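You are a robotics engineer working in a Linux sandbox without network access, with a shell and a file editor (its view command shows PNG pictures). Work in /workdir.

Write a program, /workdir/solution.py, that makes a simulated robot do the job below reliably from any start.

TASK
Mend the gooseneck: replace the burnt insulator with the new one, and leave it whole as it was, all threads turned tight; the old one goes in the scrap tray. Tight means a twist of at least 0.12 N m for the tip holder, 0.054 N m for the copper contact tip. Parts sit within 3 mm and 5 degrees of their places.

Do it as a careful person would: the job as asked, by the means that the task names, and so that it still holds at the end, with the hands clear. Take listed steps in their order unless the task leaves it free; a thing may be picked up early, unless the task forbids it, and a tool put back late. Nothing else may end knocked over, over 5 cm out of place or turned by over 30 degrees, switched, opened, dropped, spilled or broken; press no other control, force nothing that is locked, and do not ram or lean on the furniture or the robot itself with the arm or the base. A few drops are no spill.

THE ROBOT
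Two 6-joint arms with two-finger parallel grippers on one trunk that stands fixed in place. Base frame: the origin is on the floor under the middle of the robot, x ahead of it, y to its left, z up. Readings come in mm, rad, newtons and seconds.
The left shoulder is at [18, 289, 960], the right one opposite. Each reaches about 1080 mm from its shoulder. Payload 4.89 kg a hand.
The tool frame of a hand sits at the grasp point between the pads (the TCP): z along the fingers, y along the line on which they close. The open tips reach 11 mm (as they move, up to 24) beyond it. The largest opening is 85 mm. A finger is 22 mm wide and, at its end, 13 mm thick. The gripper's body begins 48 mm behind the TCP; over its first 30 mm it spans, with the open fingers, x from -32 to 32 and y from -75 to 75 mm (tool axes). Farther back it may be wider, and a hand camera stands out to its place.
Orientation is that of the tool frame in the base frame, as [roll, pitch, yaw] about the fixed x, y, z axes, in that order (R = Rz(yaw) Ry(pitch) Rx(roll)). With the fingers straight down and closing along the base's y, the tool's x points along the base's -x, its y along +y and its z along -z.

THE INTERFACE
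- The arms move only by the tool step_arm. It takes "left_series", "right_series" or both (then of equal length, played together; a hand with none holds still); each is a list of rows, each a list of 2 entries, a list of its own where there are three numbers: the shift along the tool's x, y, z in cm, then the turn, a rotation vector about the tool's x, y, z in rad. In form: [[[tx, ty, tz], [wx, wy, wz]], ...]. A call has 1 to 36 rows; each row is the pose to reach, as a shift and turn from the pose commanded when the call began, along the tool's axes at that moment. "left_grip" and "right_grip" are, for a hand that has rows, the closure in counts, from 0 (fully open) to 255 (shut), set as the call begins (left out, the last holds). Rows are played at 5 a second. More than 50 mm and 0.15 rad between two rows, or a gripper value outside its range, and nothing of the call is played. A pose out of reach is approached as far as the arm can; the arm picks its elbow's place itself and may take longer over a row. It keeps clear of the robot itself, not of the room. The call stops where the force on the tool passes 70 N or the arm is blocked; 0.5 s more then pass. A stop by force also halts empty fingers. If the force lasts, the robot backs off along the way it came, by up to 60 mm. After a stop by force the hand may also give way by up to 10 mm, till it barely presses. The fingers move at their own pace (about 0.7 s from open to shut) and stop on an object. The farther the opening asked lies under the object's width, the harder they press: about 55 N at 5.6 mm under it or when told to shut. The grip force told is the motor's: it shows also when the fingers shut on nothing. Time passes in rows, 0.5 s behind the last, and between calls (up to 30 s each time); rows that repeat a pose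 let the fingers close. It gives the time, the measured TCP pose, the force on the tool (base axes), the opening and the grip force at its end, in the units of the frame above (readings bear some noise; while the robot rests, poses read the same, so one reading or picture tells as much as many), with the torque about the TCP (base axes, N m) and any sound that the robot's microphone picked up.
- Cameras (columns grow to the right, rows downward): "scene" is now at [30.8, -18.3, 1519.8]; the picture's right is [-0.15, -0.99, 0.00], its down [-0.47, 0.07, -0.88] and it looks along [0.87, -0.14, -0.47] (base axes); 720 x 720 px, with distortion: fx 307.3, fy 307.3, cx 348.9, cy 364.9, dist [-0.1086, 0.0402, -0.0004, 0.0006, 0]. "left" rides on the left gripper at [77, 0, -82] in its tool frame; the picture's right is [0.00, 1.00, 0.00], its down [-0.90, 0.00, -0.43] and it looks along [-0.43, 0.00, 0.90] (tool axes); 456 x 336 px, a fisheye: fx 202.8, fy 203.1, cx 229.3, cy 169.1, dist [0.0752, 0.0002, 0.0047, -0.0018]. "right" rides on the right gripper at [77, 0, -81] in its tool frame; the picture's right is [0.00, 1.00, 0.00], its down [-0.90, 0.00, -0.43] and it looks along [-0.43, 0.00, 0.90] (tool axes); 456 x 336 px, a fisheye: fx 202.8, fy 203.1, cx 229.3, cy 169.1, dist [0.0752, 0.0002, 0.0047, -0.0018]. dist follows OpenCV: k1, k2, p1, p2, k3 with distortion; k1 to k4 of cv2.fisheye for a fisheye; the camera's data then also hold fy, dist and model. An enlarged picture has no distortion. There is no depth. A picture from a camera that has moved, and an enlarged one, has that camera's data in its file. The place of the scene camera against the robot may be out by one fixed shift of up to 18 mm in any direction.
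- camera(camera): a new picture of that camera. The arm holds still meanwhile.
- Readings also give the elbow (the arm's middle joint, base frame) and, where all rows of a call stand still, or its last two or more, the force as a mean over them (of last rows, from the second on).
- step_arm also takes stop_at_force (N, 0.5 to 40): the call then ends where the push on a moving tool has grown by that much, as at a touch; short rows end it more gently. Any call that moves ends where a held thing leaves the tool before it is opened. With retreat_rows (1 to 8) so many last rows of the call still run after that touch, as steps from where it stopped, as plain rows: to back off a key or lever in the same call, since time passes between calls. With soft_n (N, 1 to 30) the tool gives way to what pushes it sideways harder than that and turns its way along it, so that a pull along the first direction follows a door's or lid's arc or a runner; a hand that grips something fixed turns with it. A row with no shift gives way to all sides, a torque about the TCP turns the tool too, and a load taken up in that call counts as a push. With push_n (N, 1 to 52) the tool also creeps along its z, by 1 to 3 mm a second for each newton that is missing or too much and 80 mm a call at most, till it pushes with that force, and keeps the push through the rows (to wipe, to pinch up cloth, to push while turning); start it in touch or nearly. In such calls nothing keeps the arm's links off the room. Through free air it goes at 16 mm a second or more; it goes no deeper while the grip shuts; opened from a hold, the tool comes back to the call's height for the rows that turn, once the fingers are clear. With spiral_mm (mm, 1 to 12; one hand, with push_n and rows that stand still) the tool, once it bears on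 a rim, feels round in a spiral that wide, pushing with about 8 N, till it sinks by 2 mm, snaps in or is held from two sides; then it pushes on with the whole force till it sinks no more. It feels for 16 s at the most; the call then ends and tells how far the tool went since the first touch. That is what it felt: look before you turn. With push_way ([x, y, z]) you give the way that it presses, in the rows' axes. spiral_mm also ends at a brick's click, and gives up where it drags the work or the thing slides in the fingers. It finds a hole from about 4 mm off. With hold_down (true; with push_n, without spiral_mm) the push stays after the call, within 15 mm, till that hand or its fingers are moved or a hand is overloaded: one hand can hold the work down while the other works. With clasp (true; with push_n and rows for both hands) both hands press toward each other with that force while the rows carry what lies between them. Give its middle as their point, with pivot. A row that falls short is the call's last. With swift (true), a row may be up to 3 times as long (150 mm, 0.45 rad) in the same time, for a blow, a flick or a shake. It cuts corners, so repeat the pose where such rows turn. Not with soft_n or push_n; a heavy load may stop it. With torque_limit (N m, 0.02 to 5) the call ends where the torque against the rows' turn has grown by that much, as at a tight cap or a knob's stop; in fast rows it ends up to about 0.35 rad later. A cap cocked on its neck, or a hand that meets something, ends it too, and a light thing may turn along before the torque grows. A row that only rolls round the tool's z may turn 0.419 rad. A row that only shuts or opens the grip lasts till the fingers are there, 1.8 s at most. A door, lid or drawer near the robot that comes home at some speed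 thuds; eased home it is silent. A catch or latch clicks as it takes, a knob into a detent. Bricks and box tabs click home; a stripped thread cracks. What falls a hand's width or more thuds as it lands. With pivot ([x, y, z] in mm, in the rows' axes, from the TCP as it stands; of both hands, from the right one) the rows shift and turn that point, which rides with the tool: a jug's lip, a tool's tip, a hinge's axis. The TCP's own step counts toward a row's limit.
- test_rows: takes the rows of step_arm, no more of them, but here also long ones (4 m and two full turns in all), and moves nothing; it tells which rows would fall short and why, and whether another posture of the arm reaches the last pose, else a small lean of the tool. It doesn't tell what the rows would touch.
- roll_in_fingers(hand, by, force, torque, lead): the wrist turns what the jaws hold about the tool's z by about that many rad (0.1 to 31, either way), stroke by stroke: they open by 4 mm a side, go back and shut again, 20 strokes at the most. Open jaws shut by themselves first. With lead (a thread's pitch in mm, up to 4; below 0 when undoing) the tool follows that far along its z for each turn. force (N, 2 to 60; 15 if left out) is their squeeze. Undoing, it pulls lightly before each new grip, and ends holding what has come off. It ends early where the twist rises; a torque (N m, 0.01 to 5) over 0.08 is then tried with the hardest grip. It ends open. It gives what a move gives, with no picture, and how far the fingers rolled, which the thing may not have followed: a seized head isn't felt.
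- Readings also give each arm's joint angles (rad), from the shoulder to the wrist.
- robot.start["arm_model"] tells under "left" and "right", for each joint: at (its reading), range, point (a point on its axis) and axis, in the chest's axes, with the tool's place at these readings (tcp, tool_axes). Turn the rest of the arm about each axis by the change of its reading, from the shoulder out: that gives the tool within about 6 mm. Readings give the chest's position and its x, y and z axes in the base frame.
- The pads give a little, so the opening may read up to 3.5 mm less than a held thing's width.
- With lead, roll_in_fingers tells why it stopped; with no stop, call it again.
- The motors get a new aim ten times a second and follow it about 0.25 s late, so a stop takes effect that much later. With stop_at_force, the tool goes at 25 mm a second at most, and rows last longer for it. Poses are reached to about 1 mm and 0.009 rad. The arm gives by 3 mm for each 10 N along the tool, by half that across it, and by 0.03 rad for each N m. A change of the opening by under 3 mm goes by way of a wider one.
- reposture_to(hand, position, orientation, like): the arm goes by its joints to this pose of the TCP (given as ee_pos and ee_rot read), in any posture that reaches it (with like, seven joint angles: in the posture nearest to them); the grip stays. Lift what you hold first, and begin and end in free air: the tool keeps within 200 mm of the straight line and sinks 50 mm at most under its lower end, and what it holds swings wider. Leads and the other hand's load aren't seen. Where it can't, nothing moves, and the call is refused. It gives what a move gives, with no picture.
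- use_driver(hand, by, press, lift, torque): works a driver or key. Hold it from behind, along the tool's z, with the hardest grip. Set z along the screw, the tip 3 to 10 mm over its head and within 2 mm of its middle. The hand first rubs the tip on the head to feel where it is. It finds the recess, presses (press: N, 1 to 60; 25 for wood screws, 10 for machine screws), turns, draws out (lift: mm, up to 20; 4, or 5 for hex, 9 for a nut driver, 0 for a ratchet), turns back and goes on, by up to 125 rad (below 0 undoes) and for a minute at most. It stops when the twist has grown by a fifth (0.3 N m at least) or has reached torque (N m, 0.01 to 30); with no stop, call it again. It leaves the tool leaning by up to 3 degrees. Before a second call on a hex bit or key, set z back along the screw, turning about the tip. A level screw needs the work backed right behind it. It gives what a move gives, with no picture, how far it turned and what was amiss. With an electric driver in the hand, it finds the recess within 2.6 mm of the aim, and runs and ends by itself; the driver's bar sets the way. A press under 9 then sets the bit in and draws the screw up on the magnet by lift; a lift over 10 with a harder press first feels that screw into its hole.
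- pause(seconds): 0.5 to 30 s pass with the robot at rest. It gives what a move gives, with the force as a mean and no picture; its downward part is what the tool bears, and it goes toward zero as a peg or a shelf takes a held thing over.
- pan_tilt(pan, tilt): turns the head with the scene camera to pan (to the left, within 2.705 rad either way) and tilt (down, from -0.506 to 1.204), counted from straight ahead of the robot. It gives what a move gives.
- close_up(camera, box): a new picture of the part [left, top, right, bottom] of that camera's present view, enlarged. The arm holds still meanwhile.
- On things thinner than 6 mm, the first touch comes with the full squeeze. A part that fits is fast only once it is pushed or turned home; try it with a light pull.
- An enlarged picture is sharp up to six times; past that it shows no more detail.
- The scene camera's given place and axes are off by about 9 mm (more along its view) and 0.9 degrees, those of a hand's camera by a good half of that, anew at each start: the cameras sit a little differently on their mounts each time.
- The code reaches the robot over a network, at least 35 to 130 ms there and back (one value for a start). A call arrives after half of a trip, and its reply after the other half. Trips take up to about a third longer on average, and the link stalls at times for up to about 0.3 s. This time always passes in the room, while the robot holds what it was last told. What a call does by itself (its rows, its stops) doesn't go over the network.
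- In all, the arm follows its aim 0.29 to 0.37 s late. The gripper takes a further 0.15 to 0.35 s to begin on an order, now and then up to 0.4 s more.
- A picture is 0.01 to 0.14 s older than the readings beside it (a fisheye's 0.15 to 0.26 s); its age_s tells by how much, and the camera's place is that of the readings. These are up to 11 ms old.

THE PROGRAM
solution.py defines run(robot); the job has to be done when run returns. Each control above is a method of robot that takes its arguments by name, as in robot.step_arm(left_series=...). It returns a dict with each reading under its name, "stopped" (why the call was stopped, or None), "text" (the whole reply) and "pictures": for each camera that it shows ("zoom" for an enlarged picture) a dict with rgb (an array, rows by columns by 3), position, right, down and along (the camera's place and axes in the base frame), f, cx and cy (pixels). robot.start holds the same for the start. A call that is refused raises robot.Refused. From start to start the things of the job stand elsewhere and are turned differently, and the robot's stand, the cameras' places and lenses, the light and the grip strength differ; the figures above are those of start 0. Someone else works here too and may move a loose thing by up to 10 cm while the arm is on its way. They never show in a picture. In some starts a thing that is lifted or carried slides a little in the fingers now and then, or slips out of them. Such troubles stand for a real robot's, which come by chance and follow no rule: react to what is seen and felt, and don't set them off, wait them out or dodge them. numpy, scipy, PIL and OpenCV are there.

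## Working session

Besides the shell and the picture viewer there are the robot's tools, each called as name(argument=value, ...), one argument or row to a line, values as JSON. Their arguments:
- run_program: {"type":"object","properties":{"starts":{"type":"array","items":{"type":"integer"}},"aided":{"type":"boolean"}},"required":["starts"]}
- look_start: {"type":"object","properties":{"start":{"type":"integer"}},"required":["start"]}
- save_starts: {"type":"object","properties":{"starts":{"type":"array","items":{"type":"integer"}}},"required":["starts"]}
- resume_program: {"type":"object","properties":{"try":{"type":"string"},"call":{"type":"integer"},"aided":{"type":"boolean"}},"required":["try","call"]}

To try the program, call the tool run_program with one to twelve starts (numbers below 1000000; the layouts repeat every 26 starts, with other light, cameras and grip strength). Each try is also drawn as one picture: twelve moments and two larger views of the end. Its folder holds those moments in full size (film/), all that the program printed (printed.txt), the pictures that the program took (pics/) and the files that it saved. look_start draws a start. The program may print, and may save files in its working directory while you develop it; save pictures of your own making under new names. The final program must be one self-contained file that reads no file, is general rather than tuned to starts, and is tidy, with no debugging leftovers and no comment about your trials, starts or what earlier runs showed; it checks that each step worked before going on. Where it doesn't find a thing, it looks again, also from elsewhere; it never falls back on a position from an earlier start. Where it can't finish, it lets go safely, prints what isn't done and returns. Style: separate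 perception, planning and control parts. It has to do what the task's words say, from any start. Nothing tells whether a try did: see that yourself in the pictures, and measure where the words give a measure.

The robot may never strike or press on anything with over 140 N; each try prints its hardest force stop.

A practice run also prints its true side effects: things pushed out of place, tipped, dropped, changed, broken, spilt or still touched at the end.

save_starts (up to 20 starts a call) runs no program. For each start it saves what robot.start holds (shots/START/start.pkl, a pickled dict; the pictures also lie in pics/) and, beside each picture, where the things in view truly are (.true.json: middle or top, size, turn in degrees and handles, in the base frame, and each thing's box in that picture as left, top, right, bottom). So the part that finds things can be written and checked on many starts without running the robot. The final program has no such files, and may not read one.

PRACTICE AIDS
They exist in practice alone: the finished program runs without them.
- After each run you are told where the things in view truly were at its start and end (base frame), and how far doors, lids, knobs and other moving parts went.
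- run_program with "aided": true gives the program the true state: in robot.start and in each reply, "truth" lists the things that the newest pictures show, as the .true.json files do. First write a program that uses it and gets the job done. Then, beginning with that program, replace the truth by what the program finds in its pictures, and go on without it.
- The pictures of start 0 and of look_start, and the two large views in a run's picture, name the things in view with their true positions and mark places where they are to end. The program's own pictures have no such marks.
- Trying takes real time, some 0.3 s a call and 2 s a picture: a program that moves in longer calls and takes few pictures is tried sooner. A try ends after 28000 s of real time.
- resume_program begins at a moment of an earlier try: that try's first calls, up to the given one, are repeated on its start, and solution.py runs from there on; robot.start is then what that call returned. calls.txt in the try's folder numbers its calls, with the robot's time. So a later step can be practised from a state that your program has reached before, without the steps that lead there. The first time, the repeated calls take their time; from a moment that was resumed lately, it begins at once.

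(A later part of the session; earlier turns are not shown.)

```bash
cd /workdir/dev; cat src/1_geometry.py src/2_things.py
```

```text
"""Replace the burnt insulator on the gooseneck of a welding torch.

The neck is stripped part by part onto the bench, built up again round the new
insulator, and the burnt one is put into the scrap tray.  Everything is located
with the hand cameras, by laying the outlines of known shapes on picture edges.

Units: mm, rad, N, N m.  Sections: geometry, the things of the job, perception,
planning, control, the job.
"""
import heapq
import itertools
import math
from dataclasses import dataclass, replace
from functools import cache, cached_property

import cv2
import numpy as np
from scipy.optimize import least_squares
from scipy.spatial import KDTree
from scipy.spatial.distance import cdist
from scipy.spatial.transform import Rotation


class Trouble(Exception):
    """A step did not work; it may be tried again after a new look."""


class Lost(Exception):
    """Something that the job needs cannot be found anywhere."""


# ----------------------------------------------------------------------------
# Geometry
# ----------------------------------------------------------------------------

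UP = np.array([0.0, 0.0, 1.0])


def turn(vector):
    """The matrix of a rotation vector."""
    return cv2.Rodrigues(np.asarray(vector, float))[0]


def unit(vectors):
    return vectors / (np.linalg.norm(vectors, axis=-1, keepdims=True) + 1e-12)


def wrapped(angle):
    return (angle + math.pi) % math.tau - math.pi


def apart(first, second):
    """Level distance between points."""
    return np.linalg.norm((np.asarray(first) - second)[..., :2], axis=-1)


def span(half, step):
    count = int(half / step)
    return np.arange(-count, count + 1) * step


def lattice(*axes):
    return np.stack(np.meshgrid(*axes, indexing="ij"), -1).reshape(-1, len(axes)).astype(float)


class Pose:
    """A frame: its origin, and its axes as the columns of a matrix."""

    def __init__(self, origin, axes=None):
        self.origin = np.array(origin, float)
        self.axes = np.eye(3) if axes is None else axes

    @classmethod
    def upright(cls, origin, yaw=0.0):
        return cls(origin, turn(UP * yaw))

    @property
    def axis(self):
        return self.axes[:, 2]

    @property
    def yaw(self):
        return math.atan2(self.axes[1, 0], self.axes[0, 0])

    def __matmul__(self, other):
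        return Pose(self.to_world(other.origin), self.axes @ other.axes)

    def inverse(self):
        return Pose(-self.axes.T @ self.origin, self.axes.T)

    def to_world(self, points):
        return np.asarray(points, float) @ self.axes.T + self.origin

    def to_local(self, points):
        return (np.asarray(points, float) - self.origin) @ self.axes

    def shifted(self, shift):
        return Pose(self.origin + shift, self.axes)

    def turned(self, vector, about):
        matrix = turn(vector)
        return Pose(about + matrix @ (self.origin - about), matrix @ self.axes)

    def spun(self, angle):
        return Pose(self.origin, self.axes @ turn(UP * angle))


@dataclass(frozen=True, eq=False)
class Stance:
    """A tool pose whose fingers close along a level line.

    With no lean they point down; a lean swings them towards the heading `yaw`,
    away from the camera.  The yaw is not wrapped, as it tells the wrist's roll.
    """

    position: np.ndarray
    yaw: float
    lean: float = 0.0

    @cached_property
    def pose(self):
        axes = turn(UP * self.yaw) @ turn((0, -self.lean, 0)) @ np.diag([-1.0, 1.0, -1.0])
        return Pose(self.position, axes)

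    @classmethod
    def carrying(cls, local, point, yaw, lean):
        """The stance that brings a point of the tool frame to a point of the room."""
        return cls(point - cls(np.zeros(3), yaw, lean).pose.to_world(local), yaw, lean)

    def shifted(self, shift):
        return replace(self, position=self.position + shift)

    def no_lower_than(self, height):
        return self.shifted(UP * max(0.0, height - self.position[2]))

    def toward(self, other, share):
        return Stance(self.position + share * (other.position - self.position),
                      self.yaw + share * (other.yaw - self.yaw),
                      self.lean + share * (other.lean - self.lean))

    def gap(self, other):
        """The distance and the angle to another stance."""
        return math.dist(other.position, self.position), math.hypot(other.yaw - self.yaw, other.lean - self.lean)

    def effort(self, other):
        """About how far the hand's outer parts move on the way to another stance."""
        distance, angle = self.gap(other)
        return distance + 100 * angle


def circle(radius, height, centre=(0, 0)):
    """Points and tangents of a level circle."""
    angle = np.linspace(0, math.tau, int(np.clip(math.tau * radius, 16, 64)), endpoint=False)
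    cos, sin, zero = np.cos(angle), np.sin(angle), 0 * angle
    return np.c_[centre[0] + radius * cos, centre[1] + radius * sin, zero + height], np.c_[-sin, cos, zero]


def line(start, end, step=1.2):
    """Points and tangents of a straight edge."""
    start, way = np.array(start, float), np.subtract(end, start)
    share = np.linspace(0, 1, int(np.linalg.norm(way) / step) + 3)[1:-1, None]
    return start + share * way, 0 * share + unit(way)


def joined(pieces):
    return tuple(np.concatenate(column) for column in zip(*pieces))


def filled_box(low, high, step):
    return lattice(*(np.linspace(a, b, math.ceil((b - a) / step) + 1) for a, b in zip(low, high)))


class Turned:
    """A turned solid standing on its foot at the origin.

    `profile` and `rims` are (height, radius) pairs; `hexagon` is the lower and
    upper height of a spanner section and its width across the flats.
    """

    def __init__(self, profile, rims, bore=0.0, hexagon=None):
        self.heights, self.radii = np.array(profile, float).T
        self.length, self.bore, self.hexagon = self.heights[-1], bore, hexagon
        self.middle = UP * self.length / 2
        self.radius = max(self.radii.max(), hexagon[2] / 2 if hexagon else 0)
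        self.spins = np.arange(5) * math.pi / 15 if hexagon else [0.0]
        pieces = [circle(radius, height) for height, radius in rims]
        if hexagon:
            low, high, across = hexagon
            corners = [turn(UP * k * math.pi / 3) @ (across / math.sqrt(3), 0, 0) for k in range(7)]
            for a, b in zip(corners, corners[1:]):
                pieces += [line(a + z * UP, b + z * UP) for z in (low, high)]
                pieces.append(line(a + low * UP, a + high * UP))
        self.rims = joined(pieces)
        levels = np.linspace(0, self.length, int(self.length / 7) + 2)
        hoops = [circle(np.interp(z, self.heights, self.radii), z)[0][::4] for z in levels]
        self.skin = np.concatenate([self.rims[0][::5], *hoops])

    def encloses(self, points, margin=0.3):
        x, y, z = np.moveaxis(points, -1, 0)
        radius = np.hypot(x, y)
        solid = (z > margin) & (z < self.length - margin) & (radius < np.interp(z, self.heights, self.radii) - margin)
        if self.hexagon:
            low, high, across = self.hexagon
            reach = np.maximum(abs(y), abs(y) / 2 + abs(x) * math.sqrt(0.75))
            solid |= (z > low + margin) & (z < high - margin) & (reach < across / 2 - margin)
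        return solid & (radius > self.bore + margin)

    def edges(self, eye):
        """Points and tangents of the rims and flanks that show from `eye`."""
        pieces = [self.rims]
        aside, bearing = math.hypot(eye[0], eye[1]) + 1e-6, math.atan2(eye[1], eye[0])
        for z0, z1, r0, r1 in zip(self.heights, self.heights[1:], self.radii, self.radii[1:]):
            if z1 - z0 < 2 or self.hexagon and self.hexagon[:2] == (z0, z1):
                continue
            cosine = (r0 + (r1 - r0) * (eye[2] - z0) / (z1 - z0)) / aside
            for side in (1, -1) if abs(cosine) < 1 else ():
                out = turn(UP * (bearing + side * math.acos(cosine)))[:, 0]
                pieces.append(line(r0 * out + z0 * UP, r1 * out + z1 * UP))
        points, tangents = joined(pieces)
        sight = points[:, None] + unit(eye - points)[:, None] * np.geomspace(0.8, 60, 18)[:, None]
        shown = ~self.encloses(sight).any(1)
        return points[shown], tangents[shown]


class Slab:
    """A rectangular thing on the bench, with further edges (`marks`) on it."""

    spins = [0.0]

    def __init__(self, length, width, height, centre=(0, 0), marks=(), hollow=False):
        self.half, self.height, self.marks = np.array([length, width]) / 2, height, list(marks)
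        self.middle = np.array([*centre, height / 2])
        self.skin = filled_box((*(centre - self.half), height % 8), (*(centre + self.half), height), 8)
        if hollow:
            self.skin = self.skin[~self.covers(self.skin, -1)]

    def covers(self, points, margin=0.0):
        return (abs(points[..., :2] - self.middle[:2]) < self.half + margin).all(-1)

    def edges(self, eye):
        corners = self.middle[:2] + self.half * [(1, 1), (-1, 1), (-1, -1), (1, -1)]
        pieces = list(self.marks)
        for a, b in zip(corners, np.roll(corners, -1, 0)):
            facing = (eye[:2] - a) @ ((a + b) / 2 - self.middle[:2]) > 0
            pieces += [line((*a, z), (*b, z), 2.5) for z in ((0, self.height) if facing else (self.height,))]
        return joined(pieces)


class Stack:
    """Shapes that stand at given heights over a common origin."""

    spins = [0.0]

    def __init__(self, *members):
        self.members = members
        self.skin = np.concatenate([shape.skin + height * UP for shape, height in members])
        self.middle = self.skin.mean(0)

    def edges(self, eye):
        pieces = [(shape.edges(eye - height * UP), height) for shape, height in self.members]
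        return joined([(points + height * UP, tangents) for (points, tangents), height in pieces])


# ----------------------------------------------------------------------------
# The things of the job
# ----------------------------------------------------------------------------

@dataclass(frozen=True, eq=False)
class Part:
    """A part of the neck.  Its heights count from the bench, along the neck's axis."""

    name: str
    shape: Turned
    seat: float             # height of its foot when it is in place
    mouth: float            # height that its foot has to clear to come off
    tint: tuple             # lowest and highest (brightness, red, blue), against the bench
    grip: float = 1.4       # how far above its foot the fingertips stay when it stands
    waist: float = 0.0      # how far from its foot the fingertips take it when it lies
    depth: float = 5.0      # how far past its axis they reach then
    lean: float = 0.0       # best lean of the hand that holds it upright
    entry: float = 0.0      # how far above its seat its thread or its tight fit begins
    tight: float = 0.0      # least twist of its thread, if it has one
    flats: float = 0.0      # how its spanner flats are turned on the untouched neck
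    two_way: bool = False   # whether it is the same either way up

    @property
    def width(self):
        return 2 * self.shape.radius


def ring(name, diameter, length, seat, mouth, tint):
    radius, bore, chamfer = diameter / 2, 7.0, 0.25
    rims = [(z, r) for z in (chamfer, length - chamfer) for r in (radius - chamfer, bore + chamfer / 2)]
    shape = Turned([(0, radius), (length, radius)], rims, bore)
    return Part(name, shape, seat, mouth, tint, waist=length / 2 - 2, two_way=True)


STUD_TOP = 164.5
PITCH = 1.25        # of both threads
COPPER = ((-1.3, 0.1, -9), (9, 0.6, -0.05))

BURNT = ring("burnt insulator", 28, 14, 118, STUD_TOP, ((-9, 0.0, -0.3), (-0.12, 0.25, 0.03)))
NEW = ring("new insulator", 28, 14, 118, STUD_TOP, ((0.0, -0.3, 0.02), (9, 0.0, 0.35)))
SEAL = ring("green ring", 20, 8, 132, STUD_TOP, ((-9, -9, -9), (9, -0.4, -0.05)))
SLEEVE = ring("steel sleeve", 20, 16, 140, STUD_TOP, ((-9, -0.25, -0.12), (9, 0.09, 0.3)))
DIFFUSER = ring("gas diffuser", 20, 14, 166, 188, ((-0.5, 0.06, 0.0), (9, 0.45, 9)))
HOLDER = Part(
    "tip holder",
    Turned([(0, 6.4), (10, 6.4), (32, 6.4)], [(0, 4), (10, 6.4), (31.8, 6.3), (31.8, 4.5)], 4.3, (0, 10, 16.7)),
    seat=156, mouth=STUD_TOP, tint=((-9, -0.1, -9), (9, 0.35, -0.16)), waist=22.5, entry=5, tight=0.12,
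    flats=math.pi / 6)
TIP = Part(
    "contact tip",
    Turned([(0, 3.8), (7, 3.8), (7, 5.5), (17, 5.5), (26, 5.5), (33, 4.2), (37, 2.8)],
           [(0, 3.5), (17, 5.5), (37, 2.6), (37, 0.65)], 0, (7, 17, 11.8)),
    seat=181, mouth=188, tint=COPPER, grip=8.8, waist=15, entry=5, tight=0.054)
NOZZLE = Part(
    "gas nozzle",
    Turned([(0, 13.5), (68, 13.5), (88, 10)], [(0, 13.4), (88, 10), (88, 7.2)], 7.2),
    seat=132, mouth=218, tint=COPPER, grip=35, waist=38, depth=12, lean=0.35, entry=11.5)

OVER_INSULATOR = (SEAL, SLEEVE, HOLDER, DIFFUSER, TIP, NOZZLE)

# The neck's frame lies on the bench under its upright end; x runs towards its clamp.
PLATE = Slab(149.6, 89.7, 6.2, (55, 0),
             [circle(5.7, 12.4, (55 + x, y)) for x in (-61.8, 61.8) for y in (-32.8, 32.8)])
PLATE_TOP = 8.0
WHOLE_NECK = Stack((PLATE, 0), (NOZZLE.shape, NOZZLE.seat))
BARE_NECK = np.concatenate([
    PLATE.skin,
    *(filled_box((50 + x, y - 5, 13), (60 + x, y + 5, 13), 5) for x in (-62, 62) for y in (-33, 33)),
    filled_box((44, -28, 10), (112, 22, 42), 9),
    filled_box((48, -28, 50), (96, 22, 76), 9),
    *(circle(16, 0)[0][::5] + point for point in line((60, 0, 46), (0, 0, 108), 6)[0]),
    *(circle(14, z)[0][::4] for z in (106, 112, 118)),
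    *(circle(6, z)[0][::4] for z in np.linspace(124, STUD_TOP, 8))])

BLOCK_HOLES = ((22, 0), (-22, 0))
BLOCK = Slab(80, 36, 12, marks=[circle(4.7, 12, hole) for hole in BLOCK_HOLES])
TIP_SHANK = 7.0     # how deep the contact tip stands in a hole
TRAY = Slab(128, 98, 30, hollow=True)
TRAY_FLOOR = 4.0
BENCH_EDGE = Slab(0, 800, 0)
# The leaflet's frame lies in the middle of its lower edge; it leans back along x.
LEAFLET = lattice(np.linspace(0, 1, 26), span(230, 11.5)) @ [(193, 0, 265), (0, 1, 0)] - (6, 0, 0)

FINGERTIP = 24.2    # how far the nearly shut fingers reach beyond the tool's origin
PAD = 11.0          # half the width of a finger
FINGERTIP_CORNERS = ((PAD, 0, FINGERTIP), (-PAD, 0, FINGERTIP))
WIDE_OPEN = 85.0
CAMERA = (77, 0, -82)


def finger_boxes(opening):
    """Corners of the boxes that hold the pads, links and palm on the +y side of the tool."""
    half = opening / 2
    return np.array([((-PAD, half, -14), (PAD, half + 13, FINGERTIP)),
                     ((-14, half, -30), (14, half + 24, -4)),
                     ((-20, min(half, 16), -48), (20, min(half + 45, 75), -26)),
                     ((-32, 0, -78), (16, 75, -48))])


BODY_BOXES = np.array([((-32, 0, -78), (32, 75, -48)),       # the knuckles
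                       ((-42, 0, -105), (42, 46, -78)),      # the gripper's body
                       ((-55, 0, -200), (50, 50, -105)),     # the flange
                       ((32, 0, -115), (100, 22, -64))])     # the camera
```

```bash
cd /workdir/dev; cat src/4_planning.py
```

```text
# ----------------------------------------------------------------------------
# Planning
# ----------------------------------------------------------------------------

HOVER = 45.0        # height over the bench at which the hand passes small things
WRIST_ROLL = 2.9    # how far the wrist may roll either way
FLAT = math.pi / 3  # from one spanner flat to the next
LEANS = np.arange(-16, 10) * 0.07   # less far towards the camera, which would meet the bench
REST = np.array([400, 0, 210])      # where an idle hand waits, from its shoulder


class Room:
    """What is known of the bench and of where each thing is."""

    def __init__(self):
        self.neck = self.map = self.leaflet = None
        self.fixtures = {}      # the poses of the block and the tray, by their shapes
        self.places = {}        # the poses of the parts
        self.hemmed_in = None   # a part that the others are being moved away from

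    def set_neck(self, neck):
        self.neck = neck
        self.places.update({part: self.seat(part) for part in (BURNT, *OVER_INSULATOR)})

    def seat(self, part, rise=0.0):
        return self.neck.shifted(UP * (part.seat + rise))

    def mouth(self, part):
        """Where the part's foot is when it just leaves the neck."""
        return self.neck.origin + UP * part.mouth

    def gate(self, part):
        """Where its foot is when it passes between the neck and the open bench beyond the plate's free end."""
        return self.neck.to_world((-55, 0, part.mouth + 24)) - (25, 0, 0)

    def rise(self, part, pose):
        """How far above its seat the part is when in that pose."""
        return pose.origin[2] - self.seat(part).origin[2]

    def on_neck(self, part):
        pose = self.places.get(part)
        return (pose is not None and apart(pose.origin, self.neck.origin) < 6
                and -10 < self.rise(part, pose) < part.mouth - part.seat + 1)

    def seat_is_free(self, part):
        """Whether no twin of the part, which could be mistaken for it, is on the neck."""
        return not any(self.on_neck(other) for other in self.places
                       if other is not part and (other.seat, other.width) == (part.seat, part.width))

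    def in_tray(self, part):
        middle = self.fixtures[TRAY].to_local(self.places[part].to_world(part.shape.middle))
        return TRAY.covers(middle, -10) and middle[2] < TRAY.height

    def grounded(self, points):
        """The points, dropped on to what is under them."""
        points = np.array(points, float)
        points[..., 2] = self.neck.origin[2]
        poses = {PLATE: self.neck, **self.fixtures}
        for shape, height in ((PLATE, PLATE_TOP), (BLOCK, BLOCK.height), (TRAY, TRAY_FLOOR)):
            if shape in poses:
                points[..., 2] += height * shape.covers(poses[shape].to_local(points))
        return points

    def dropped(self, part, pose):
        """The part's pose, lowered on to what is under it."""
        ground = self.grounded(pose.to_world(part.shape.middle))[2]
        return pose.shifted(UP * (ground - pose.to_world(part.shape.skin)[:, 2].min()))

    def other_parts(self, part):
        """Points on the surface of each part that is off the neck, but this one."""
        return {other: pose.to_world(other.shape.skin) for other, pose in self.places.items()
                if other is not part and not self.on_neck(other)}

    def neighbours(self, part, reach):
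        """The loose parts within some reach of this one, the closest and tallest first."""
        skin = self.places[part].to_world(part.shape.skin)
        gaps = {other: distances(skin, cloud).min() - other.shape.length / 3
                for other, cloud in self.other_parts(part).items()}
        return [other for other in sorted(gaps, key=gaps.get) if gaps[other] < reach]

    def obstacles(self, without=None):
        """Points on the surfaces of everything that stands on the bench."""
        clouds = [self.neck.to_world(BARE_NECK)]
        clouds += [pose.to_world(shape.skin) for shape, pose in self.fixtures.items()]
        clouds += [pose.to_world(part.shape.skin) for part, pose in self.places.items() if part is not without]
        clouds += [self.leaflet.to_world(LEAFLET)] if self.leaflet else []
        return np.concatenate(clouds)

    def open_ground(self, part, points):
        """Those of the points, grounded, where the part could have come to rest."""
        points = self.grounded(points)
        possible = self.map.inland[self.map.index(points)] > -4
        if self.leaflet:
            behind, along, _ = self.leaflet.to_local(points).T
            possible &= (behind < 5) | (abs(along) > 230)
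        if TRAY in self.fixtures:
            in_tray = self.fixtures[TRAY].to_local(points)
            possible &= TRAY.covers(in_tray, -part.width / 3) | ~TRAY.covers(in_tray, part.width / 4)
        for cloud in self.other_parts(part).values():
            possible &= distances(points, cloud) > 4
        return points[possible]

    def peril(self, part, start, end):
        """How unwise it is to carry the part straight between these points.

        Were it to fall, it should land softly on open bench: not on the plate or
        on another part, where it would glance off, nor near the edge or far back.
        """
        points = np.linspace(start, end, 15)
        over_things = PLATE.covers(self.neck.to_local(points), 22)
        for cloud in self.other_parts(part).values():
            over_things |= apart(points, cloud.mean(0)) < 25
        near_edge = np.maximum(0, 150 - self.map.inland[self.map.index(points)])
        back, _, height = np.moveaxis(points - self.neck.origin, -1, 0)
        per_mm = (0.5 + 6 * over_things + (near_edge + np.maximum(0, back)) / 30) * height / 120
        return per_mm.mean(0) * np.linalg.norm(end - start, axis=-1)

    def free_spots(self, part):
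        """Spots with room round them to stand the part on; those nearby and with a safe way to the neck first."""
        from_neck = apart(self.map.cells, self.neck.origin)
        roomy = (self.map.elbow_room > 40) & (self.map.inland > 85) & (from_neck > 112) & (from_neck < 400)
        spots = self.open_ground(part, self.map.cells[::3, ::3][roomy[::3, ::3]])
        for other, pose in self.places.items():
            if other is not part:
                gap = 190 if other is self.hemmed_in else 95 if NOZZLE in (part, other) else 58
                spots = spots[apart(spots, pose.to_world(other.shape.middle)) > gap]
        gate = self.gate(part)
        way = apart(spots, gate if self.on_neck(part) else self.places[part].origin)
        cost = way + self.peril(part, spots + UP * HOVER, gate)
        cost += 4 * np.maximum(0, 130 - self.map.inland[self.map.index(spots)])
        if part is NOZZLE and self.on_neck(part):
            cost += 5 * np.maximum(0, 220 - way)    # the small parts need the near spots
        return spots[np.argsort(cost)]

    def search_spots(self, around):
        """Spots that cover the bench, each with a turn of the hand to look from; the nearest first."""
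        spots = self.neck.origin + lattice(np.arange(-110, 260, 170), span(520, 170), [0])
        looks = [(spot, side) for spot in (self.grounded(around), *spots) for side in (0.0, 1.8, -1.8)]
        return sorted(looks, key=lambda look: apart(look[0], around) + 140 * abs(look[1]) + 100 * (look[1] < 0))


def distances(points, cloud):
    """The level distance from each point to the nearest point of a cloud."""
    return KDTree(cloud[:, :2]).query(points[:, :2])[0]


def best_way(stops, is_open, tolls):
    """The stops that lead most cheaply from the first one to the second by open legs; None if there are none."""
    queue, reached = [(0.0, 0.0, 0, [])], set()
    while queue:
        _, cost, index, way = heapq.heappop(queue)
        if index in reached or way and not is_open(stops[way[-1]], stops[index]):
            continue
        if index == 1:
            return [stops[k] for k in (*way[1:], index)]
        reached.add(index)
        for k in set(range(len(stops))) - reached:
            further = cost + stops[index].effort(stops[k]) + tolls[index, k] + 40
            heapq.heappush(queue, (further + stops[k].effort(stops[1]), further, k, [*way, index]))
    return None


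@dataclass(frozen=True)
class Load:
    """A part in the fingers."""

    part: Part
    hold: Pose          # its pose in the tool frame
    square: bool        # whether it was taken standing, so that the fingers are clear of its foot

    @property
    def endwise(self):
        """Whether the fingers press on its two ends."""
        return abs(self.hold.axis[1]) > 0.7

    @property
    def width(self):
        return self.part.shape.length if self.endwise else self.part.width

    @property
    def standing_lean(self):
        """The lean of the hand at which the part is upright."""
        return math.atan2(-self.hold.axis[0], -self.hold.axis[2])

    @property
    def resting_lean(self):
        """The lean at which it is put down: upright if the hand leans so far, or else on its side or head."""
        leans = (wrapped(self.standing_lean + quarters * math.pi / 2) for quarters in (0, 1, -1, 2))
        lean = 0.0 if self.endwise else next(lean for lean in leans if LEANS[0] - 0.1 < lean < LEANS[-1] + 0.1)
        return max(lean, LEANS[0])

    @property
    def turns_left(self):
        """How many quarter turns it will still be from upright once it is put down."""
        quarters = 1 if self.endwise else round(abs(wrapped(self.standing_lean - self.resting_lean)) / (math.pi / 2))
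        return quarters % 2 if self.part.two_way else quarters

    @property
    def bite(self):
        """How far within the edges of the pads it is touched."""
        length = self.part.shape.length
        heights = np.array([length / 2]) if self.endwise else np.linspace(1, length - 1, 30)
        x, _, z = self.hold.to_world(heights[:, None] * UP).T
        return np.minimum(PAD - abs(x), FINGERTIP - z).max()

    def middle(self, stance):
        return stance.pose.to_world(self.hold.to_world(self.part.shape.middle))

    def standing(self, foot, yaw):
        return Stance.carrying(self.hold.origin, foot, yaw, self.standing_lean)

    def resting(self, spot, yaw):
        """The stance at which the part or a fingertip touches the ground at that spot."""
        stance = Stance.carrying(self.hold.to_world(self.part.shape.middle), spot, yaw, self.resting_lean)
        points = [*self.hold.to_world(self.part.shape.skin), *FINGERTIP_CORNERS]
        return stance.shifted(UP * (spot[2] - stance.pose.to_world(points)[:, 2].min()))


@dataclass(frozen=True)
class Grasp:
    hover: Stance
    stance: Stance
    opening: float
    load: Load


def lift_over(part):
    """How far the hand rises from a part on the bench to be clear of it."""
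    return max(HOVER, part.shape.length - part.grip + 14)


def gripping(part, pose, yaw, lean, ground=-math.inf, offset=0.0):
    """The stance that takes a part in that pose, `offset` beyond its usual place, and the load that it makes."""
    corner, (heading, closing, _) = PAD * abs(math.sin(lean)), turn(UP * yaw).T
    if pose.axis[2] > 0.75:
        point = pose.to_world(UP * (part.grip + corner)) + offset * heading
    elif abs(pose.axis @ closing) > 0.7:
        point = pose.to_world(part.shape.middle) - part.depth * UP + offset * heading
    else:
        point = pose.to_world(UP * (part.waist + offset * max(1, part.shape.length / 28))) - part.depth * UP
    point[2] = max(point[2], ground + corner + 1.2)
    stance = Stance.carrying(UP * FINGERTIP, point, yaw, lean)
    return stance, Load(part, stance.pose.inverse() @ pose, pose.axis[2] > 0.995 and not offset)


class Planner:
    """Chooses stances and routes for one arm."""

    TO_WRIST, WRIST_LINK, SIDE_STEP, FOREARM, UPPER_ARM = 242.0, 100.0, 134.0, 392.0, 425.0
    ARM_RADIUS = 62.0

    def __init__(self, room, shoulder):
        self.room, self.shoulder = room, shoulder
        self.inward = -math.copysign(1, shoulder[1])
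        self.idle_hand = shoulder * (1, -1, 1) + REST
        self.failures = []      # the stances at which taking a part did not work

    def ahead(self, point):
        """The heading of the arm when its wrist is over that point."""
        way = point - self.shoulder
        side_step = self.SIDE_STEP / max(apart(point, self.shoulder), self.SIDE_STEP)
        return math.atan2(way[1], way[0]) - self.inward * math.asin(side_step)

    def roll_left(self, stance, way):
        """How far the upright hand can still turn to the left (way 1) or to the right (way -1)."""
        return WRIST_ROLL - way * (stance.yaw - self.ahead(stance.position))

    def arm_points(self, stance):
        """Points along the middle of the wrist and the forearm, or None if the stance is out of reach."""
        tool = stance.pose
        last = tool.origin - self.TO_WRIST * tool.axis
        heading = self.ahead(last)
        across = np.array([-math.sin(heading), math.cos(heading), 0])
        link = unit(np.cross(tool.axis, across))
        middle = last - self.WRIST_LINK * link
        roll = stance.yaw - heading
        roll += wrapped(math.atan2(-link @ tool.axes[:, 1], -link @ tool.axes[:, 0]) - roll)
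        first = middle - self.inward * self.SIDE_STEP * across
        stretch, way = math.dist(first, self.shoulder), unit(first - self.shoulder)
        if (stretch > self.UPPER_ARM + self.FOREARM - 3 or abs(roll) > WRIST_ROLL + 0.08
                or apart([last, middle, first], self.idle_hand).min() < 240):
            return None
        cosine = (stretch ** 2 + self.FOREARM ** 2 - self.UPPER_ARM ** 2) / (2 * stretch * self.FOREARM)
        to_elbow = math.sqrt(max(0, 1 - cosine ** 2)) * unit(UP - way * way[2]) - cosine * way
        forearm = first + np.arange(0, 300, 70)[:, None] * to_elbow
        return np.array([last, (last + middle) / 2, middle, (middle + first) / 2, *forearm])

    def clearance(self, stance, opening, cloud, load=None):
        """How far hand, arm and load stay from the obstacles and the bench; negative out of reach."""
        arm, tool, bench = self.arm_points(stance), stance.pose, self.room.neck.origin[2]
        if arm is None:
            return -99.0
        boxes = np.concatenate([finger_boxes(opening), BODY_BOXES])
        padding = np.array([2.5, 3] + [6] * (len(boxes) - 2))
        local = tool.to_local(cloud)
        local[:, 1] = abs(local[:, 1])
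        local = local[(abs(local + 80 * UP) < (140, 115, 160)).all(1), None]
        outside = np.maximum(0, np.maximum(boxes[:, 0] - local, local - boxes[:, 1]))
        lowest = tool.origin[2] + (boxes * tool.axes[2]).min(1).sum(1)
        underside = arm[:, 2].min() - self.ARM_RADIUS
        gaps = [(np.linalg.norm(outside, axis=2) - padding).min(initial=30), (lowest[1:] - padding[1:]).min() - bench,
                cdist(cloud[cloud[:, 2] > underside - 30], arm).min(initial=999) - self.ARM_RADIUS, underside - bench]
        if load:
            shape, (x, y, z) = load.part.shape, (tool @ load.hold).to_local(cloud).T
            beside, beyond = np.hypot(x, y) - shape.radius, abs(z - shape.length / 2) - shape.length / 2
            gaps.append(np.hypot(np.maximum(0, beside), np.maximum(0, beyond)).min() - 0.5)
        return min(gaps)

    def passable(self, start, end, opening, cloud, margin):
        """Whether a short straight rise of the hand keeps that margin from all that is not under it."""
        cloud = cloud[cloud[:, 2] > start.pose.to_world(FINGERTIP_CORNERS)[:, 2].min() - 0.7]
        shares = (0, 1, 0.5, 0.25, 0.75)
        return all(self.clearance(start.toward(end, share), opening, cloud) >= margin for share in shares)

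    def yaws(self, point):
        """The yaws that the wrist allows over a point, the easiest first."""
        return self.ahead(point) + np.array(sorted(span(WRIST_ROLL, math.pi / 12), key=abs))

    def route(self, start, goal, opening, load):
        """The stops of a short way that keeps clear of everything known and is safe for the load."""
        if self.room.neck is None:
            return [goal]
        cloud = self.room.obstacles(load and load.part)
        ends = [(end, max(-6, self.clearance(end, opening, cloud, load))) for end in (start, goal)]

        def clear(stance, margin):
            wanted = min(margin, *(gap - 1 + 0.2 * stance.gap(end)[0] for end, gap in ends))
            return self.clearance(stance, opening, cloud, load) > wanted

        def open_leg(here, there, margin):
            shares = np.linspace(0, 1, int(here.effort(there) / 12) + 2)[1:]
            return all(clear(here.toward(there, share), margin) for share in (*shares[::4], *shares))

        def tolls(stops):
            if not load:
                return np.zeros((len(stops), len(stops)))
            middles = np.array([load.middle(stop) for stop in stops])
            return self.room.peril(load.part, middles[:, None], middles[None])

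        margins = (12, 3) if load else (22, 12, 3)
        if tolls([start, goal])[0, 1] < 200 and open_leg(start, goal, margins[0]):
            return [goal]
        neck, levels = self.room.neck, [end.position[2] - self.room.neck.origin[2] for end in (start, goal)]
        crossings = [*neck.origin + lattice((-220, -110, 0, 110), span(260, 130), (100, 170, 240, 320)),
                     *neck.to_world(lattice((-55, 170), span(90, 90), (*levels, np.mean(levels))))]
        halts = [end.shifted(UP * rise) for end in (start, goal) for rise in (15, 30, 60, 100, 140, 175, 210)]
        halts += [end.shifted(-back * end.pose.axis) for end in (start, goal) for back in (40, 90)]
        halts += [replace(end, position=crossing) for end in (start, goal) for crossing in crossings]
        for margin in margins:
            stops = [start, goal, *(halt for halt in halts if clear(halt, margin))]
            way = best_way(stops, lambda here, there: open_leg(here, there, margin), tolls(stops))
            if way:
                return way
        raise Trouble("there is no clear way for the arm")

    def lookout(self, point, distance, side=0.0, lean=0.0, size=20.0, opening=WIDE_OPEN):
        """A stance that aims the hand at a thing of that size with nothing in the camera's way, or None."""
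        cloud = self.room.obstacles()
        screens, yaw = cloud[np.linalg.norm(cloud - point, axis=1) > size], self.ahead(point) + side
        attitudes = sorted(itertools.product(self.yaws(point), LEANS[abs(LEANS) < 0.7]),
                           key=lambda attitude: abs(attitude[0] - yaw) + 3 * abs(attitude[1] - lean))
        for attitude in attitudes:
            stance = Stance.carrying(UP * distance, point, *attitude)
            if self.clearance(stance, opening, cloud) > 10:
                sight = unit(stance.pose.to_world(CAMERA) - point)
                depth = np.maximum(0, (screens - point) @ sight)
                if np.linalg.norm(screens - point - depth[:, None] * sight, axis=1).min() > 9:
                    return stance
        return None

    def _grips(self, part, pose, leans, offsets, skews):
        """Every (strain, stance, load, width) from which a part in that pose could be lifted.

        A part that lies askew between the fingers needs more width, and is turned into line as they close.
        """
        middle = pose.to_world(part.shape.middle)
        ground = max(self.room.grounded(middle)[2], pose.to_world(part.shape.skin)[:, 2].min() - 4)
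        flipped = pose @ Pose(2 * part.shape.middle, turn((math.pi, 0, 0)))
        yaws = self.yaws(middle)
        if abs(pose.axis[2]) < 0.995:
            step = math.pi / 2 if abs(pose.axis[2]) < 0.25 and part is not NOZZLE else math.pi
            yaws = math.atan2(pose.axis[1], pose.axis[0]) + span(math.tau, step)
        ways_up = [pose, flipped] if part.two_way else [pose]
        ways_up = [way_up for way_up in ways_up if way_up.axis[2] > -0.75] or ways_up
        for way_up, yaw, lean, offset in itertools.product(ways_up, yaws, leans, offsets):
            stance, load = gripping(part, way_up, yaw, lean, ground, offset)
            if load.bite > 2:
                strain = sum((angle / (0.6 if angle > 0 else 1.0)) ** 2 for angle in (lean, load.resting_lean))
                strain += 8 * abs(lean - part.lean) * load.square + 10 * (load.turns_left + load.endwise)
                strain += abs(offset) + 5 * max(0, 3.5 - load.bite) + 0.1 * abs(yaw - self.ahead(middle))
                for skew in skews:
                    skewed = Stance.carrying(UP * FINGERTIP, stance.pose.to_world(UP * FINGERTIP), yaw + skew, lean)
                    failed = sum(skewed.effort(failure) < 35 for failure in self.failures)
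                    yield strain + 40 * abs(skew) + 25 * failed, skewed, load, load.width + 30 * abs(skew)

    def grasp(self, part, makeshift=True):
        """How to take a resting part, or None.  A makeshift hold may only serve to move it into the open."""
        cloud, pose = self.room.obstacles(part), self.room.places[part]
        approaches = ((0, 3, 18, True), (2, 0, 12, True), (4, 0, 12, False), (16, -2, 7, True), (18, -2, 7, False))
        stages = [(10, LEANS, [0], [0]), (math.inf, LEANS[1::3], span(14, 3.5), [0]),
                  (math.inf, LEANS[1::3], span(7, 7), (-0.6, -0.4, -0.2, 0.2, 0.4, 0.6))]
        fits = cache(lambda stance, opening: self.passable(stance, stance, opening, cloud, -2))
        for most, *choices in stages if makeshift else stages[:1]:
            options = itertools.product(self._grips(part, pose, *choices), approaches)
            for grip, approach in sorted(options, key=lambda option: option[0][0] + option[1][0]):
                (strain, stance, load, width), (risk, margin, play, straight_down) = grip, approach
                way = UP if straight_down else -stance.pose.axis
                hover = stance.shifted(way / way[2] * lift_over(part))
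                if strain + risk < most and fits(stance, width + 7) and self.passable(
                        stance, hover, width + play, cloud, margin):
                    return Grasp(hover, stance, width + play, load)
        return None

    def neck_grasp(self, part):
        """How to take a part that sits on the neck, with the wrist ready to undo a thread."""
        pose = self.room.places[part]
        yaw = self.ahead(pose.origin)
        if part.tight:
            yaw += (self.room.neck.yaw + part.flats - yaw + WRIST_ROLL) % FLAT - WRIST_ROLL
        stance, load = gripping(part, pose, yaw, part.lean)
        return Grasp(self.over_neck(load, yaw), stance, part.width + 12, load)

    def over_neck(self, load, yaw):
        """The stance at which both the load and, had they let go of it, the fingers are clear of the neck."""
        part = load.part
        rise = max(part.mouth - part.seat + 10, part.shape.length - part.grip + 5)
        return load.standing(self.room.seat(part, rise).origin, yaw)

    def fitting_yaw(self, load):
        """The yaw at which the load, as it is held, can be fitted to the neck, or None."""
        part, neck = load.part, self.room.neck.origin
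        if not load.square or part.tight and (abs(load.standing_lean) > 0.04 or abs(load.hold.origin[0]) > 2):
            return None
        cloud = self.room.obstacles(part)
        cloud = cloud[apart(cloud, neck) > 15]
        for yaw in [self.ahead(neck) + WRIST_ROLL - 0.1] if part.tight else self.yaws(neck):
            seated = load.standing(self.room.seat(part).origin, yaw)
            if self.passable(seated, self.over_neck(load, yaw), part.width + 12, cloud, 0):
                return yaw
        return None

    def setting_yaws(self, load, spot, margin=3.0):
        """The yaws at which the load can be put down on that spot, the easiest first."""
        cloud, part = self.room.obstacles(load.part), load.part
        for yaw in self.yaws(spot):
            stance = load.resting(spot, yaw)
            if self.passable(stance, stance.shifted(UP * lift_over(part)), load.width + 14, cloud, margin):
                yield yaw

    def takes_easily(self, part, pose):
        """Whether a part in that pose could be taken as it is best held or stood up, even beside the whole neck."""
        cloud = np.concatenate([self.room.obstacles(part), self.room.neck.to_world(WHOLE_NECK.skin)])
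        attitudes = [(yaw, part.lean) for yaw in self.yaws(pose.origin)[:13]]
        if abs(pose.axis[2]) < 0.5:
            attitudes = [(yaw, 0.49) for yaw, _ in attitudes if turn(UP * yaw)[:, 0] @ pose.axis < -0.95]
        stances = (gripping(part, pose, *attitude, self.room.neck.origin[2])[0] for attitude in attitudes)
        return any(self.passable(stance, stance.shifted(UP * (lift_over(part) + 20)), part.width + 18, cloud, 12)
                   for stance in stances)

    def parking(self, load, taker):
        """A spot and a yaw to put the load down at; if it can be, where the planner `taker` takes it easily."""
        for choosy, spot in itertools.product((True, False), self.room.free_spots(load.part)):
            for yaw in itertools.islice(self.setting_yaws(load, spot), None if load.turns_left == 1 else 1):
                if not choosy or taker.takes_easily(load.part, load.resting(spot, yaw).pose @ load.hold):
                    return spot, yaw
        raise Trouble("there is no free spot on the bench")
```

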